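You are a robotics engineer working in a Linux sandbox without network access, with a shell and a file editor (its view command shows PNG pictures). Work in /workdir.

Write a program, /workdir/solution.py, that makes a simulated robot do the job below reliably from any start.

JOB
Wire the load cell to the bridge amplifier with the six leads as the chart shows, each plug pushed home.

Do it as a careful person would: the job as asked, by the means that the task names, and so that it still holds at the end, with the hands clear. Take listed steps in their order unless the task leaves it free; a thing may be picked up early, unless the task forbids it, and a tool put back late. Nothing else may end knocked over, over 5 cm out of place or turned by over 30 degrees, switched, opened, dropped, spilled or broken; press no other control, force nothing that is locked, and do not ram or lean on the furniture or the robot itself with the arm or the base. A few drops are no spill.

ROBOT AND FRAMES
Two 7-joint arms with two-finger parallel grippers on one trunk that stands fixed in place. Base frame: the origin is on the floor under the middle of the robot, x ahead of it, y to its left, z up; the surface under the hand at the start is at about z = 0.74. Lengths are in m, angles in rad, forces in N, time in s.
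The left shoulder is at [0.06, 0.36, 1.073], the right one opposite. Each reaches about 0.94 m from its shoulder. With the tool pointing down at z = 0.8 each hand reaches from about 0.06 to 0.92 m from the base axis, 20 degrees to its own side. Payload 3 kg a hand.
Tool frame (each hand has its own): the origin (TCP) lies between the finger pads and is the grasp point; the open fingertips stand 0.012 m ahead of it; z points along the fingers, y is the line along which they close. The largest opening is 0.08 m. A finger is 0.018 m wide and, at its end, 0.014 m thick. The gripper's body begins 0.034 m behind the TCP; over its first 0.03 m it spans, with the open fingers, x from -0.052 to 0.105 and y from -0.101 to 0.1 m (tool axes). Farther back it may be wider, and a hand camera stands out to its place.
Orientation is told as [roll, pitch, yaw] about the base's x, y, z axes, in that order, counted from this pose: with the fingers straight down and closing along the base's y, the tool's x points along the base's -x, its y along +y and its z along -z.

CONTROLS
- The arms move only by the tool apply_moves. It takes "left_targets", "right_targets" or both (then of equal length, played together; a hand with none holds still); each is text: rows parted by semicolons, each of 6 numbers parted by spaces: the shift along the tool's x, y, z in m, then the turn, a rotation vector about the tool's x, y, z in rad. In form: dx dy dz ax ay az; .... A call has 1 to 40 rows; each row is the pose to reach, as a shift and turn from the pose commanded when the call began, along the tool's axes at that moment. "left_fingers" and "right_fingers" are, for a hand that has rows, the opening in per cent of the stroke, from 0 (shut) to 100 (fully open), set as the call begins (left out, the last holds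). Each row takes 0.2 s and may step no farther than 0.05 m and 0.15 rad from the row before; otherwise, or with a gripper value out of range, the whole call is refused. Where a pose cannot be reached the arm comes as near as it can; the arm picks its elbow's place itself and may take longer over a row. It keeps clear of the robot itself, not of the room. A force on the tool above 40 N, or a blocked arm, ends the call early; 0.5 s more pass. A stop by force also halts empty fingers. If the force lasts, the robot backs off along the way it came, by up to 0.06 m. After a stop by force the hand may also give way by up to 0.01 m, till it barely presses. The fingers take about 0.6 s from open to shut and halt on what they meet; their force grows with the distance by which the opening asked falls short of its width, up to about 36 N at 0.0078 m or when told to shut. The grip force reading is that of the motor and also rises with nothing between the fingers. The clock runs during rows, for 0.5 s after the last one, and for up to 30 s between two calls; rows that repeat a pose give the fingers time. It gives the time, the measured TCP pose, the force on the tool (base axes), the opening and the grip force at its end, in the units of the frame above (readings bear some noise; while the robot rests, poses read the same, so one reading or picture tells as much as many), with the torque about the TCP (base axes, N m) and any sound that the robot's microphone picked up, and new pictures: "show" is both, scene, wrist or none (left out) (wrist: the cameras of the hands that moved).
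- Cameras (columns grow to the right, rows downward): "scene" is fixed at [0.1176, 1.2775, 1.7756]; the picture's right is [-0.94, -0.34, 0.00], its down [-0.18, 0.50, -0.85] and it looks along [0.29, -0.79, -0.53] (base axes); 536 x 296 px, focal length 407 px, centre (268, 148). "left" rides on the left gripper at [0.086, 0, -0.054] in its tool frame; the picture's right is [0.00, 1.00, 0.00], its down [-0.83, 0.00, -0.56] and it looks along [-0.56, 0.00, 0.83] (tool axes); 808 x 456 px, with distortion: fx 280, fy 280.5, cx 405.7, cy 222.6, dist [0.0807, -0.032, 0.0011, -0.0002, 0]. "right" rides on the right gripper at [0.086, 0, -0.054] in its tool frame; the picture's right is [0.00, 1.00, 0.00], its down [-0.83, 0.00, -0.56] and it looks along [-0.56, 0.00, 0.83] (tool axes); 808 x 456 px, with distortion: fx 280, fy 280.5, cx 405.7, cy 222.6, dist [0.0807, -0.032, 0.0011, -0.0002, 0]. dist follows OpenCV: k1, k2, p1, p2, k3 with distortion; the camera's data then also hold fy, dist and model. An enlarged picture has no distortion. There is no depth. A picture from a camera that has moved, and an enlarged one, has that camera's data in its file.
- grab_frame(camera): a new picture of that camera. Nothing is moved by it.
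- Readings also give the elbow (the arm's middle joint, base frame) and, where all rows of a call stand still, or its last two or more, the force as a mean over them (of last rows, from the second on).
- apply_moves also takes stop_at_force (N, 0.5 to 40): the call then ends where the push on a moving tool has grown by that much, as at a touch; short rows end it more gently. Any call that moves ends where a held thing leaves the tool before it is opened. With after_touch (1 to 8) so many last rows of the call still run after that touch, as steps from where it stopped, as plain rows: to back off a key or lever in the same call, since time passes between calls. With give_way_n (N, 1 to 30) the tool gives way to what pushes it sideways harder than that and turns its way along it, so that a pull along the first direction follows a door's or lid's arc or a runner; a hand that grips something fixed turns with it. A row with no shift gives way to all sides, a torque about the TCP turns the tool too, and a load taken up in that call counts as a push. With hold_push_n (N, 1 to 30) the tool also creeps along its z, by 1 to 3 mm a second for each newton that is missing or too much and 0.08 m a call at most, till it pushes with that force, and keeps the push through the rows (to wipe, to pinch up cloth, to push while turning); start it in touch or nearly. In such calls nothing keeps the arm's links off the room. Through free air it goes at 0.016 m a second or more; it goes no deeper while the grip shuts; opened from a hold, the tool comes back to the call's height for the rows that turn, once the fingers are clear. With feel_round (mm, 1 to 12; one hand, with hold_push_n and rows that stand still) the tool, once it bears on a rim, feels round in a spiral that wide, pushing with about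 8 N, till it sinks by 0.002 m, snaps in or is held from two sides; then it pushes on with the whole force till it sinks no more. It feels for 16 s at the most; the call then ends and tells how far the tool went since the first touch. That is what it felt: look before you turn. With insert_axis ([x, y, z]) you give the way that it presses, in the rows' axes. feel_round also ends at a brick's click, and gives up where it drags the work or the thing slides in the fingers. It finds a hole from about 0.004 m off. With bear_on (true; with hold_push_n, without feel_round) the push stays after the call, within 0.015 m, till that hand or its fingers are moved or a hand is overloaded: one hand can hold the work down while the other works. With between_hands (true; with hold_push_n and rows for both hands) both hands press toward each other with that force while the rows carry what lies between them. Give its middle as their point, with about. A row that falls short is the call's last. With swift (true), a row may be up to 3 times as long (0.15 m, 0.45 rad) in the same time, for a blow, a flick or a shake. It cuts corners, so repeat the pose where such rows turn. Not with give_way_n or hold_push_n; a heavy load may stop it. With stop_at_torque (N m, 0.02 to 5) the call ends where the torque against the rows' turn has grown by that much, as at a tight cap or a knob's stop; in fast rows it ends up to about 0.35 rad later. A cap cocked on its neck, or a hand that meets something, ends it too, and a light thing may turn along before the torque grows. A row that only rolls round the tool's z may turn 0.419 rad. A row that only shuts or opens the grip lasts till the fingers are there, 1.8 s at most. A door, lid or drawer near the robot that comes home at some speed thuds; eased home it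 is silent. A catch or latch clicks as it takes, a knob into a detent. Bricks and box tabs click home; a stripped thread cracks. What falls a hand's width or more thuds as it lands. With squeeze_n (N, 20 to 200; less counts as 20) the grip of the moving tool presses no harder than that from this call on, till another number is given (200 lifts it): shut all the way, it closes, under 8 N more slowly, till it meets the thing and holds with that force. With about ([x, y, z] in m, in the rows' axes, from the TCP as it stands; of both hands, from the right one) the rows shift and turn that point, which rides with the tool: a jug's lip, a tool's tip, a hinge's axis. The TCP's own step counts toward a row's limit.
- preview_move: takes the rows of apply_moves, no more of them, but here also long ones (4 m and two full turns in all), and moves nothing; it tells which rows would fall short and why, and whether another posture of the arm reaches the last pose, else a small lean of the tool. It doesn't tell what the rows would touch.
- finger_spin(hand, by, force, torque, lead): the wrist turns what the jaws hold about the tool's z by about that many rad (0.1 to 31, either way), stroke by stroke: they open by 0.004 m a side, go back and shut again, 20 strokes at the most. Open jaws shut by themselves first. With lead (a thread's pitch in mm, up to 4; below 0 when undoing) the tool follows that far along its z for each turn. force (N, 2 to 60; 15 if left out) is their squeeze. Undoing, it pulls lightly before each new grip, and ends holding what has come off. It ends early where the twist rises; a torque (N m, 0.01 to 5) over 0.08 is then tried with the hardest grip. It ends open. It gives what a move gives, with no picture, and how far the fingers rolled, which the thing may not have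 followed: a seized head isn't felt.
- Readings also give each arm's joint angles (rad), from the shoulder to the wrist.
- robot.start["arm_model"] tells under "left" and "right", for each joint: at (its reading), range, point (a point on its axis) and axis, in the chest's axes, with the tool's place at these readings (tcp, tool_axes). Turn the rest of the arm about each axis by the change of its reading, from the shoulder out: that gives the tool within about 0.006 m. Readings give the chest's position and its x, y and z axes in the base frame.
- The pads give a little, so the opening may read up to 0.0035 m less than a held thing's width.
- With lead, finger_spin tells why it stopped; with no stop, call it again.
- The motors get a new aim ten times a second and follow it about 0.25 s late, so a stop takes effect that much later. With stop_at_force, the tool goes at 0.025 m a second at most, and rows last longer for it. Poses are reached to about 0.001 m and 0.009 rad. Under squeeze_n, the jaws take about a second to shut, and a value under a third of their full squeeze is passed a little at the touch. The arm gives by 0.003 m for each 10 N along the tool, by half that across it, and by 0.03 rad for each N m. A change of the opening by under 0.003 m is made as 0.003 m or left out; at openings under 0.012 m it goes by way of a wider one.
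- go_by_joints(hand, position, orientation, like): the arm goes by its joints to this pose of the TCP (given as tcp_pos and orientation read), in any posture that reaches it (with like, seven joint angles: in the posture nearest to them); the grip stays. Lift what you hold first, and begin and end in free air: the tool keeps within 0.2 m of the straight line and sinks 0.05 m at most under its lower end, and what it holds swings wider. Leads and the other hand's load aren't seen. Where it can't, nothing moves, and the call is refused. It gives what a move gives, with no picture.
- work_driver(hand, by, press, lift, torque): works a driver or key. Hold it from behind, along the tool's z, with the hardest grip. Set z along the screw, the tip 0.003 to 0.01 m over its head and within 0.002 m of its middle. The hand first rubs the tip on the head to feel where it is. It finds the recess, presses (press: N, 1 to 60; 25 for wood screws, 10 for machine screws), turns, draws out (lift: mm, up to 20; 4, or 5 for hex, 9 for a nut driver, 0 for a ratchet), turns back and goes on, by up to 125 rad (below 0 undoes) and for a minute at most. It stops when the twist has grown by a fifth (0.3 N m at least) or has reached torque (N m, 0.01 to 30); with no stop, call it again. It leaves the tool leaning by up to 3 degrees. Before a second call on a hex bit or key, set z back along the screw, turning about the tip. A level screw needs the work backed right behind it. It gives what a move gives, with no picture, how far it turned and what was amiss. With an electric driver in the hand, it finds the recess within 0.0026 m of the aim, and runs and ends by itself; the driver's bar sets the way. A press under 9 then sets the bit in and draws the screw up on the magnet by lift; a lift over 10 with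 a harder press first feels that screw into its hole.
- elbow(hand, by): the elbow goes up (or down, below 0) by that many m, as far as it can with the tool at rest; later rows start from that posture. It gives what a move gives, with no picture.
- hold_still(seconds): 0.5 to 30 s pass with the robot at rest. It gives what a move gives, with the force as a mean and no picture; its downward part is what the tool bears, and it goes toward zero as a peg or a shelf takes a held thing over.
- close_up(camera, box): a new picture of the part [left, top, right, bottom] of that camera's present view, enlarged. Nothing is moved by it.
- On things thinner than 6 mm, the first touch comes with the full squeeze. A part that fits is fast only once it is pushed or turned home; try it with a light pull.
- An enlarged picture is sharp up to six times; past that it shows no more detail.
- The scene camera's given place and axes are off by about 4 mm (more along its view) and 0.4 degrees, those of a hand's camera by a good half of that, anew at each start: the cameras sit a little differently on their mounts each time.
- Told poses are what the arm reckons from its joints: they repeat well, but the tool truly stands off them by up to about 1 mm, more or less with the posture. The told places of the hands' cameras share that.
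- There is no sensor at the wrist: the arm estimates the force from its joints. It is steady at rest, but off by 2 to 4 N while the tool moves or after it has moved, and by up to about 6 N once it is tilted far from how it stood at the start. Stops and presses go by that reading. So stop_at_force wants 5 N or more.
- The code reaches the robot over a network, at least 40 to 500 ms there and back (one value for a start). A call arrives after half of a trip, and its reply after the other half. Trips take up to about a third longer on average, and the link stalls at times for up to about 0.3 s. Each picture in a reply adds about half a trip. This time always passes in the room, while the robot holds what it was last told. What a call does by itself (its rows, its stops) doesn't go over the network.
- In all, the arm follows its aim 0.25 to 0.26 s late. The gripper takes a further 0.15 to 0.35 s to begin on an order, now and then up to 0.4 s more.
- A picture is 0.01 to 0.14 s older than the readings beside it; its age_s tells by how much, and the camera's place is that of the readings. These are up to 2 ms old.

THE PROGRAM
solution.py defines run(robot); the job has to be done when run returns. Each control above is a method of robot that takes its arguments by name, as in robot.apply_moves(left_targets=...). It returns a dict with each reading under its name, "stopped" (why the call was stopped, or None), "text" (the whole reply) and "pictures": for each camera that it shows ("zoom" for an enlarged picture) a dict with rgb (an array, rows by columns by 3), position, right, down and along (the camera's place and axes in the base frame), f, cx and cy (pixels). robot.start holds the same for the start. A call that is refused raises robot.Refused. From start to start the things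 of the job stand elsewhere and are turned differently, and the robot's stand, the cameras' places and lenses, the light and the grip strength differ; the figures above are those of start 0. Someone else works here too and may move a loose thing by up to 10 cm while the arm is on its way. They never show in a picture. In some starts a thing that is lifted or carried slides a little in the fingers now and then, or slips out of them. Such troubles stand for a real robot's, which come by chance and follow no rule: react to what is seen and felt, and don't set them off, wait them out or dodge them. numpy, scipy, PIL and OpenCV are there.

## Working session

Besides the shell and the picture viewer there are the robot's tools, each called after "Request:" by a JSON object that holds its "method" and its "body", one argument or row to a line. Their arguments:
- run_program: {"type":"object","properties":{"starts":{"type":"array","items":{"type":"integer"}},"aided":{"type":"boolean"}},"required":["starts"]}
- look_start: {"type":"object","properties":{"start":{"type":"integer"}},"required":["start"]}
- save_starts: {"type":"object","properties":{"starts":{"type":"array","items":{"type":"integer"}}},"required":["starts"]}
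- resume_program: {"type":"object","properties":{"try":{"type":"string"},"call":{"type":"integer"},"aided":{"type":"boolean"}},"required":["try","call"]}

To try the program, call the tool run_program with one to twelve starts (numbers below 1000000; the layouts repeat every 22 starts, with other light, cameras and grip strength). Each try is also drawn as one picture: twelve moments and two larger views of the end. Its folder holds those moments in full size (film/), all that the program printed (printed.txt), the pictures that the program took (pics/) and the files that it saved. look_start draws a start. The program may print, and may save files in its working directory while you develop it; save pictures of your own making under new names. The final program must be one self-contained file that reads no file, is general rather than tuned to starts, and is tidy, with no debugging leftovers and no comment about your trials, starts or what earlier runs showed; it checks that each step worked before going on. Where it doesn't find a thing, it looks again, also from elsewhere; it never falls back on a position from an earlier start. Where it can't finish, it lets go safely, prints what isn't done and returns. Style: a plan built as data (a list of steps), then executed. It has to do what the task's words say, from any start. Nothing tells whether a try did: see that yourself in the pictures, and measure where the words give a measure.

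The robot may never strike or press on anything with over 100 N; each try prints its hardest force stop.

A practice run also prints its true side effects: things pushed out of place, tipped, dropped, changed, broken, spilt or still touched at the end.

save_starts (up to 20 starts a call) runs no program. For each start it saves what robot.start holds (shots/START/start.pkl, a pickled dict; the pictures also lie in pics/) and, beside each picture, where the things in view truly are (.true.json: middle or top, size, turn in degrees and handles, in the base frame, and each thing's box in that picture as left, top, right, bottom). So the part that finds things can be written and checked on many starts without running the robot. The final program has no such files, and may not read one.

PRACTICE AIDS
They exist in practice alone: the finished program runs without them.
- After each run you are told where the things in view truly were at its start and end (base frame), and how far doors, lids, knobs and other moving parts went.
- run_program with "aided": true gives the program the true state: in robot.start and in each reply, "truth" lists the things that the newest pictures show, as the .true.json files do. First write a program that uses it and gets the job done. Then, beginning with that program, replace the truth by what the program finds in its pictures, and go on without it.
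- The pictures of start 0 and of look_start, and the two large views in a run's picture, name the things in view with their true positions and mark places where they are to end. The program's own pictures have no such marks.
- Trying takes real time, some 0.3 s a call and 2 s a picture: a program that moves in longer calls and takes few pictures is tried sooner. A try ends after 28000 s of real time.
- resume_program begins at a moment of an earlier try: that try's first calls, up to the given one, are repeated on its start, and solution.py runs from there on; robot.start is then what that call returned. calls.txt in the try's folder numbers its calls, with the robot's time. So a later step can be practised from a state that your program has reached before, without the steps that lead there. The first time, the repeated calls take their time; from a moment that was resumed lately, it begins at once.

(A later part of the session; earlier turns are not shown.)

```bash
cd /workdir && cat src/50_hands.py src/65_held.py src/68_plugging.py
```

```text
# ---------------------------------------------------------------- the robot

SIDE = {"left": 1, "right": -1}
OTHER = {"left": "right", "right": "left"}
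UPPER_ARM, FOREARM = 0.3266, 0.3928


class Setback(Exception):
    """A step did not work out, and may be tried again."""


def pose(place, yaw=0.0, tilt=0.0, roll=0.0):
    return np.array([*place, yaw, tilt, roll], float)


def shifted(start, shift):
    return start + np.r_[shift, 0, 0, 0]


def camera_pose(place, yaw, tilt):
    """The tool's pose that brings its camera to a place."""
    return pose(place - attitude(yaw, tilt) @ CAMERA_MOUNT, yaw, tilt)


class Hands:
    """Moves and pictures. A pose is x, y, z, yaw, tilt and roll; the yaw counts the wrist's whole turn."""

    def __init__(self, robot):
        self.robot, self.reply, self.heard = robot, robot.start, ""
        chest = np.array(robot.start["chest position"])
        self.shoulder = {hand: chest + robot.start["arm_model"][hand]["point"][0] for hand in HANDS}
        self.mount = {hand: mount_error(robot.start["pictures"][hand], self.opening(hand)) for hand in HANDS}

    def opening(self, hand):
        return self.reply[hand + "_grip_width"]

    def holds(self, hand):
        return 0.001 < self.opening(hand) < 0.014

    def twisted(self, hand):
        """Whether the upper arm or the forearm has turned over."""
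        angles = self.reply[hand + "_joint angles"]
        return abs(angles[2]) > 0.7 or abs(angles[4]) > 2

    def force(self, hand):
        return np.array(self.reply[hand + "_wrist_force"])

    def bearing(self, hand, place):
        return np.arctan2(*(place[:2] - self.shoulder[hand][:2])[::-1])

    def pose(self, hand):
        place = np.array(self.reply[hand + "_tcp_pos"])
        tilt, roll, yaw = Rotation.from_euler("xyz", self.reply[hand + "_orientation"]).as_euler("yxz")
        wrist = self.bearing(hand, place) + SIDE[hand] * self.reply[hand + "_joint angles"][6]
        return pose(place, wrist + wrap(yaw - wrist), -tilt, roll)

    def unwound(self, hand, target):
        """The same pose with its yaw counted from the middle of the wrist's range."""
        middle = self.bearing(hand, target) - SIDE[hand] * rad(45)
        return pose(target[:3], middle + wrap(target[3] - middle), *target[4:])

    def span(self, hand, target):
        """The line from shoulder to wrist at this pose: its length, and its angle to the fingers."""
        axis = attitude(*target[3:])[:, 2]
        arm = target[:3] - 0.207 * axis - self.shoulder[hand]
        across = np.linalg.norm(np.cross(arm, axis)) - 0.088
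        return np.hypot(across, arm @ axis), np.arctan2(across, arm @ axis)

    def slack(self, hand, target):
        """How far the arm is from being stretched out at this pose."""
        return UPPER_ARM + FOREARM - self.span(hand, target)[0]

    def wrist_play(self, hand, target):
        """How much farther the wrist could bend back at this pose."""
        length, angle = self.span(hand, target)
        cosine = (length ** 2 + FOREARM ** 2 - UPPER_ARM ** 2) / (2 * length * FOREARM)
        return angle - np.arccos(min(cosine, 1)) + 0.365

    @staticmethod
    def rows(start, poses):
        axes = attitude(*start[3:])
        steps = [np.r_[(p[:3] - start[:3]) @ axes, Rotation.from_matrix(axes.T @ attitude(*p[3:])).as_rotvec()] for p in poses]
        return "; ".join(" ".join(f"{value:.5f}" for value in step) for step in steps)

    @staticmethod
    def path(start, waypoints, speed):
        poses = []
        for first, last in zip([start, *waypoints], waypoints):
            count = max(np.linalg.norm(last[:3] - first[:3]) / (0.2 * speed), np.linalg.norm(last[3:] - first[3:]) / 0.13, 1)
            poses.extend(np.linspace(first, last, int(np.ceil(count)) + 1)[1:])
        return poses

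    def call(self, control, **arguments):
        self.reply = getattr(self.robot, control)(**arguments)
        self.heard += "".join(line for line in self.reply["text"].splitlines() if line.startswith("heard"))

    def move_both(self, routes, speed=0.22, opening=None, **options):
        """Take each hand through its waypoints; tells whether nothing stopped them."""
        starts = {hand: self.pose(hand) for hand in routes}
        paths = {hand: self.path(starts[hand], route or [starts[hand]], speed) for hand, route in routes.items()}
        count = max(map(len, paths.values()))
        for first in range(0, count, 40):
            for hand, path in paths.items():
                poses = (path + [path[-1]] * (count - len(path)))[first:first + 40]
                options[hand + "_targets"] = self.rows(starts[hand], poses)
                starts[hand] = poses[-1]
                if opening is not None:
                    options[hand + "_fingers"] = 100 * opening / STROKE
            self.call("apply_moves", **options)
            if self.reply["stopped"]:
                return False
        return True

    def move(self, hand, *waypoints, **options):
        return self.move_both({hand: waypoints}, **options)

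    def crowded(self, hand, *waypoints):
        """Whether the other arm is in the way of this move."""
        return "other arm" in self.robot.preview_move(**{hand + "_targets": self.rows(self.pose(hand), waypoints)})["text"]

    def untwist(self, hand, target):
        """Go to a pose through free air and arrive in the posture that the arm began in, if there is such a way."""
        try:
            self.call("go_by_joints", hand=hand, position=target[:3].tolist(), orientation=[0.0, -float(target[4]), float(target[3])],
                      like=self.robot.start[hand + "_joint angles"])
        except self.robot.Refused:
            log("refused", hand, target, self.reply[hand + "_joint angles"])
            return False
        return True

    def picture(self, hand, around=None):
        """A picture by this hand's camera, enlarged to the points `around` if there are any."""
        if around is None:
            data = self.robot.grab_frame(camera=hand)["pictures"][hand]
        else:
            data = self.robot.close_up(camera=hand, box=self.frame(hand, around))["pictures"]["zoom"]
        place, axes = self.pose(hand)[:3], attitude(*self.pose(hand)[3:])
        picture = Picture({**data, "position": place + axes @ CAMERA_MOUNT}, self.mount[hand], axes)
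        for side in (1, -1):
            finger = np.r_[corners([-0.01, -0.001, -0.006], [0.01, 0.016, 0.012]), corners([-0.012, 0, -0.04], [0.012, 0.028, -0.02])]
            picture.hide(place + (finger + [0, self.opening(hand) / 2, 0]) * [1, side, 1] @ axes.T)
        return picture

    def frame(self, hand, points):
        """The box round these points in the present view of a hand's camera."""
        place, axes = self.pose(hand)[:3], attitude(*self.pose(hand)[3:])
        right, down, along = CAMERA_AXES @ axes.T
        view = Picture({**self.robot.start["pictures"][hand], "position": place + axes @ CAMERA_MOUNT,
                        "right": right, "down": down, "along": along})
        pixels = view.pixels(points)
        pixels = pixels[pixels[:, 0] > -9e3].clip(0, view.size - 1)
        return [int(value) for value in (*pixels.min(0), *pixels.max(0))]


# ---------------------------------------------------------------- a plug between the fingers

# In the tool frame, y towards the viewer: the outer face of the near fingertip, and the edges of the two dark pads.
FINGERTIP = 0.001 * np.array([(x, 19.3, z) for x, z in ((-8.9, -5), (-8.9, 9.3), (-6, 12), (6, 12), (8.9, 9.3), (8.9, -5))])
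PAD_EDGES = 0.001 * np.array([((9, 14.6, -5.6), (9, 14.6, 8)), ((9, -14.6, -5.6), (9, -14.6, 0)),
                              ((9, -14.6, -5.6), (7, -14.6, -5.6)), ((7, -14.6, -5.6), (5, -14.6, -5.6))])

# Places along a plug's pin, body, sleeve and cord, and the radius at each.
PROFILE = 0.001 * np.r_[np.linspace((17.5, 1.85), (26, 1.85), 7), np.linspace((-13.5, 6), (13.5, 6), 16),
                        np.linspace((-15.7, 3.8), (-22.5, 2.7), 7), [(-24.5, 1.8), (-26, 1.8)]]


def outline_contrast(picture, points, normals, shifts):
    """How plainly the picture has edges along an outline, for each of its shifts."""
    moved = points + shifts[:, None]
    inner, outer = (np.log(picture.sample(moved + gap * normals) + 12) for gap in (-0.0003, 0.0003))
    contrast = np.tanh(np.linalg.norm(inner - outer, axis=-1) / 0.3)
    return np.where(picture.sample(moved, picture.hidden) > 0, 0.45, contrast).mean(1)


def spread(first, second, reaches, step):
    """Shifts on a grid along two directions."""
    a, b = np.meshgrid(*(np.arange(-reach, reach + step / 2, step) for reach in reaches))
    return a.reshape(-1, 1) * first + b.reshape(-1, 1) * second


def tie_to_fingers(picture, tool):
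    """Shift a picture of the other hand till that hand's fingers are where its arm has them; hide the near one."""
    axes = attitude(*tool[3:])
    sight = picture.position - tool[:3]
    axes = axes * [1, np.sign(sight @ axes[:, 1]), 1]
    first, last = (tool[:3] + np.r_[ends, PAD_EDGES[:, i]] @ axes.T for i, ends in enumerate((FINGERTIP[:-1], FINGERTIP[1:])))
    normals = np.tile([unit(np.cross(run, sight)) for run in last - first], (6, 1))
    shifts = spread(axes[:, 0], axes[:, 2], (0.004, 0.004), 0.00015)
    scores = outline_contrast(picture, np.linspace(first, last, 8)[1:-1].reshape(-1, 3), normals, shifts)
    picture.position = picture.position - shifts[np.argmax(scores - ((shifts / 0.015) ** 2).sum(1))]
    finger = np.r_[FINGERTIP, FINGERTIP - [0, 0, 0.02]] * [1.07, 1, 1.05]
    picture.hide(tool[:3] + np.r_[finger, finger - [0, 0.014, 0]] @ axes.T)


def plug_outline(middle, axis, eye):
    """Points and outward normals along the outline of a plug that is seen from the side and a little behind."""
    across = unit(np.cross(axis, middle - eye))
    flanks = np.array([across, -across])[:, None]
    turn = np.linspace(0.7, np.pi - 0.7, 8)[:, None]
    ends = [middle + along * axis + radius * (np.cos(turn) * across + np.sin(turn) * bulge)
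            for along, radius, bulge in ((0.0146, 0.0055, np.cross(axis, across)), (0.0263, 0.00185, axis))]
    points = np.concatenate([*(middle + PROFILE[:, :1] * axis + PROFILE[:, 1:] * flanks), *ends])
    return points, np.concatenate([*np.repeat(flanks, len(PROFILE), 1), *[0.5 * np.cos(turn) * across + axis] * 2])


def held_plug(picture, tool):
    """How a plug lies in the fingers, seen from the side: its shift and pitch against a good grip, and how plainly."""
    picture.rgb = cv2.GaussianBlur(picture.rgb, (0, 0), 1.2)
    tie_to_fingers(picture, tool)
    ahead, _, up = level = attitude(0, TILT) @ attitude(*tool[3:]).T
    middle = tool[:3] + GRIP_BEHIND * ahead - GRIP_HEIGHT * up
    best = (0, np.zeros(3), 0.0)
    for pitches, reaches, step in ((np.arange(-30, 30.1, 1.2), (0.008, 0.004), 0.0004), (np.arange(-1.5, 1.6, 0.25), (0.0008, 0.0006), 0.0001)):
        shifts = best[1] + spread(ahead, up, reaches, step)
        for pitch in best[2] + rad(pitches):
            outline = plug_outline(middle, np.cos(pitch) * ahead + np.sin(pitch) * up, picture.position)
            scores = outline_contrast(picture, *outline, shifts)
            if scores.max() > best[0]:
                best = scores.max(), shifts[scores.argmax()], pitch
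    return np.r_[level @ best[1], best[2]], best[0]


# ---------------------------------------------------------------- pushing a plug home

PUSH = 8.5                                      # less than it takes to shift the amplifier
TWIST = rad(11)
SWAY = np.array([0.55, 1, 0.55, 0, -0.55, -1, -0.55, 0])
FIRM_LIE = np.array([0, 0, 0.002, rad(-6)])     # deeper in the fingers than a plug can be taken off the bench
STAYS = 0.007                                   # a plug that is this near home stays in when it is let go


class Plugging:
    """One plug's way into its socket.

    Pushed straight, a plug goes so stiffly that the light amplifier would slide off. So it is twisted to and fro
    about its pin under a gentle push, while the hand gives way sideways.
    """

    def __init__(self, hands, hand, boxes, name, index):
        self.hands, self.hand, self.box, self.index = hands, hand, boxes[name], index
        self.obstacles = [replace(box, filled=box.filled - {index}) if box is self.box else box for box in boxes.values()]
        self.socket = self.box.sockets()[index]
        self.axes = np.array([self.box.inward, self.box.leftward, UP])
        self.snaps, self.unloaded = hands.heard.count("snap"), hands.force(hand)

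    @property
    def pose(self):
        return self.hands.pose(self.hand)

    @property
    def snapped(self):
        return self.hands.heard.count("snap") > self.snaps

    @property
    def push(self):
        return self.axes @ (self.unloaded - self.hands.force(self.hand))

    def move(self, *waypoints, **options):
        return self.hands.move(self.hand, *waypoints, **options)

    def rolled(self, start, roll):
        """The pose turned about the socket's axis to this roll."""
        turn = Rotation.from_rotvec((roll - start[5]) * self.box.inward)
        return pose(self.socket + turn.apply(start[:3] - self.socket), start[3], start[4], roll)

    def short_of(self, home):
        return self.axes @ (self.rolled(home, self.pose[5]) - self.pose)[:3]

    def swing(self, start):
        """The middle and the reach of the twisting for which the hand has room at this pose."""
        def clear(roll):
            points = hand_points(self.rolled(start, roll))
            return points[:, 2].min() > BENCH + 0.004 and all(box.distance(points).min() > 0.001 for box in self.obstacles)

        rolls = [roll for roll in rad(np.arange(-23, 24, 2)) if clear(roll)] or [start[5]]
        reach = min(TWIST, np.ptp(rolls) / 2)
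        return np.clip(0, rolls[0] + reach, rolls[-1] - reach), reach

    def twisting(self, step, middle, reach):
        """Poses that make a step (inward, leftward, up) while they roll the plug to and fro."""
        return [shifted(self.rolled(self.pose, roll), share * np.dot(step, self.axes))
                for share, roll in zip(np.linspace(0.3, 1, len(SWAY)), middle + reach * SWAY)]

    def home(self, lie):
        """The tool's pose with the plug home, rolled away from what stands beside the socket."""
        level = socket_pose(self.box, self.index, lie)
        return self.rolled(level, self.swing(level)[0])

    def settle(self, target):
        """Close in on a pose, against the friction in the joints."""
        for share in (1, 0.7):
            self.move(self.pose + share * (target - self.pose), speed=0.006)
        self.unloaded = self.hands.force(self.hand)

    def feed(self, home):
        """Work the plug on till it snaps in, misses the hole, slides in the fingers or leaves the hand no room."""
        trace = []
        for _ in range(22):
            (gap, _, low), (push, aside, _) = self.short_of(home), self.push
            middle, reach = self.swing(shifted(self.pose, 0.002 * self.box.inward))
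            trace.append(f"{gap*1000:.1f}:{push:.0f}" + (f"({np.degrees(middle):.0f}~{np.degrees(reach):.0f})" if abs(middle) > 0.01 or reach < TWIST - 0.01 else ""))
            if self.snapped or gap > PIN - 0.003 and push > 7 or gap < -0.005 or reach < rad(4) or abs(aside) > 11:
                break
            advance = np.clip(0.0005 * (PUSH + 1 - push), -0.001, 0.002)
            sway = (middle, reach) if gap < PIN - 0.003 else (home[5], 0)
            if not self.move(*self.twisting([advance, -0.0002 * aside * (push > 4), 0.6 * (low + 0.0003)], *sway)):
                break
        log("  push", *trace, "SNAP" if self.snapped else "NO", self.push.round(1), low)

    def enter(self, home):
        """Bring the pin into the hole and feed it; tells whether it is far enough in to be let go."""
        inward = self.box.inward
        if self.move(shifted(home, 0.02 * UP - (PIN + 0.008) * inward), shifted(home, -(PIN + 0.007) * inward), speed=0.05):
            self.settle(shifted(home, -(PIN + 0.004) * inward))
            self.move(shifted(home, (0.002 - PIN) * inward), speed=0.012)
            self.feed(home)
        return self.snapped or self.short_of(home)[0] < STAYS

    def take_anew(self):
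        """Grip a plug that droops in the socket, level it and feed it; tells whether there was one."""
        home = self.home(FIRM_LIE)
        level = shifted(home, -0.004 * self.box.inward)
        drooped = level + pose(-0.0014 * UP, tilt=rad(3))
        self.move(opening=0.018)
        over = shifted(drooped, (self.pose - drooped)[2] / 2 * UP)
        if self.swing(home)[1] < rad(2) or not self.move(over, drooped, speed=0.01, stop_at_force=10):
            return False
        self.settle(drooped)
        self.move(opening=0)
        found = self.hands.opening(self.hand) > 0.009
        if found:
            self.move(level, speed=0.003)
            self.feed(home)
        return found

    def withdraw(self, home):
        """Work the pin out again, but rather leave it than drag the instrument along; tells whether it is out."""
        for _ in range(8):
            if self.short_of(home)[0] > PIN + 0.002:
                return self.move(shifted(self.pose, -0.008 * self.box.inward), speed=0.01, stop_at_force=10)
            self.move(*self.twisting([-np.clip(0.0005 * (PUSH + self.push[0]), 0, 0.004), 0, 0], *self.swing(self.pose)))
        return False
```

```bash
cd /workdir; cp solution.py final_v12.py; python -m py_compile solution.py && grep -n "log\b\|trace\|truth\|open(" solution.py | grep -v "np.log"
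```

```text
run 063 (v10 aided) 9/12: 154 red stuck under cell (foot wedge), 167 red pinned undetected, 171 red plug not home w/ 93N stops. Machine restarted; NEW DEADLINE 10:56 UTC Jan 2
063 logs lost in restart; lg.sh run a b = condensed log; rerunning 154,167,171,159 with v10
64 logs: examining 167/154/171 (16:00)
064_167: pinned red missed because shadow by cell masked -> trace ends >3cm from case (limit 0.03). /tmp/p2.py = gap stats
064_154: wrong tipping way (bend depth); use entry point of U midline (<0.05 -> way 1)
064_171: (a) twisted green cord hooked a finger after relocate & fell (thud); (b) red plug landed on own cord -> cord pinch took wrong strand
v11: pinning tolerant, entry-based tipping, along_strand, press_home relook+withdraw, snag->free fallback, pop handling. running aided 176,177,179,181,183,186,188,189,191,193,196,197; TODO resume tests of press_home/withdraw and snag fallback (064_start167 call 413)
844:        traced = [place for place in zip(points, yaws, tails, doubts) if place[2] < CORD_LENGTH]
845:        strand = np.percentile([self.girth(plug.colour, pose(point, yaw), 0.016) for point, yaw, *_ in traced] or [1], 15)
846:        for point, yaw, tail, doubt in traced:
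873:        traced = np.isfinite([along_cord(plug.centre, points) for plug in plugs])
874:        gaps = {name: sorted(box.distance(points[leg]).min(initial=1) for leg in traced) for name, box in self.boxes.items()}
876:        vanishes = (gaps[name][0] < 0.03 or gaps[name][1] < 0.06) and not traced.all(0).any()
```

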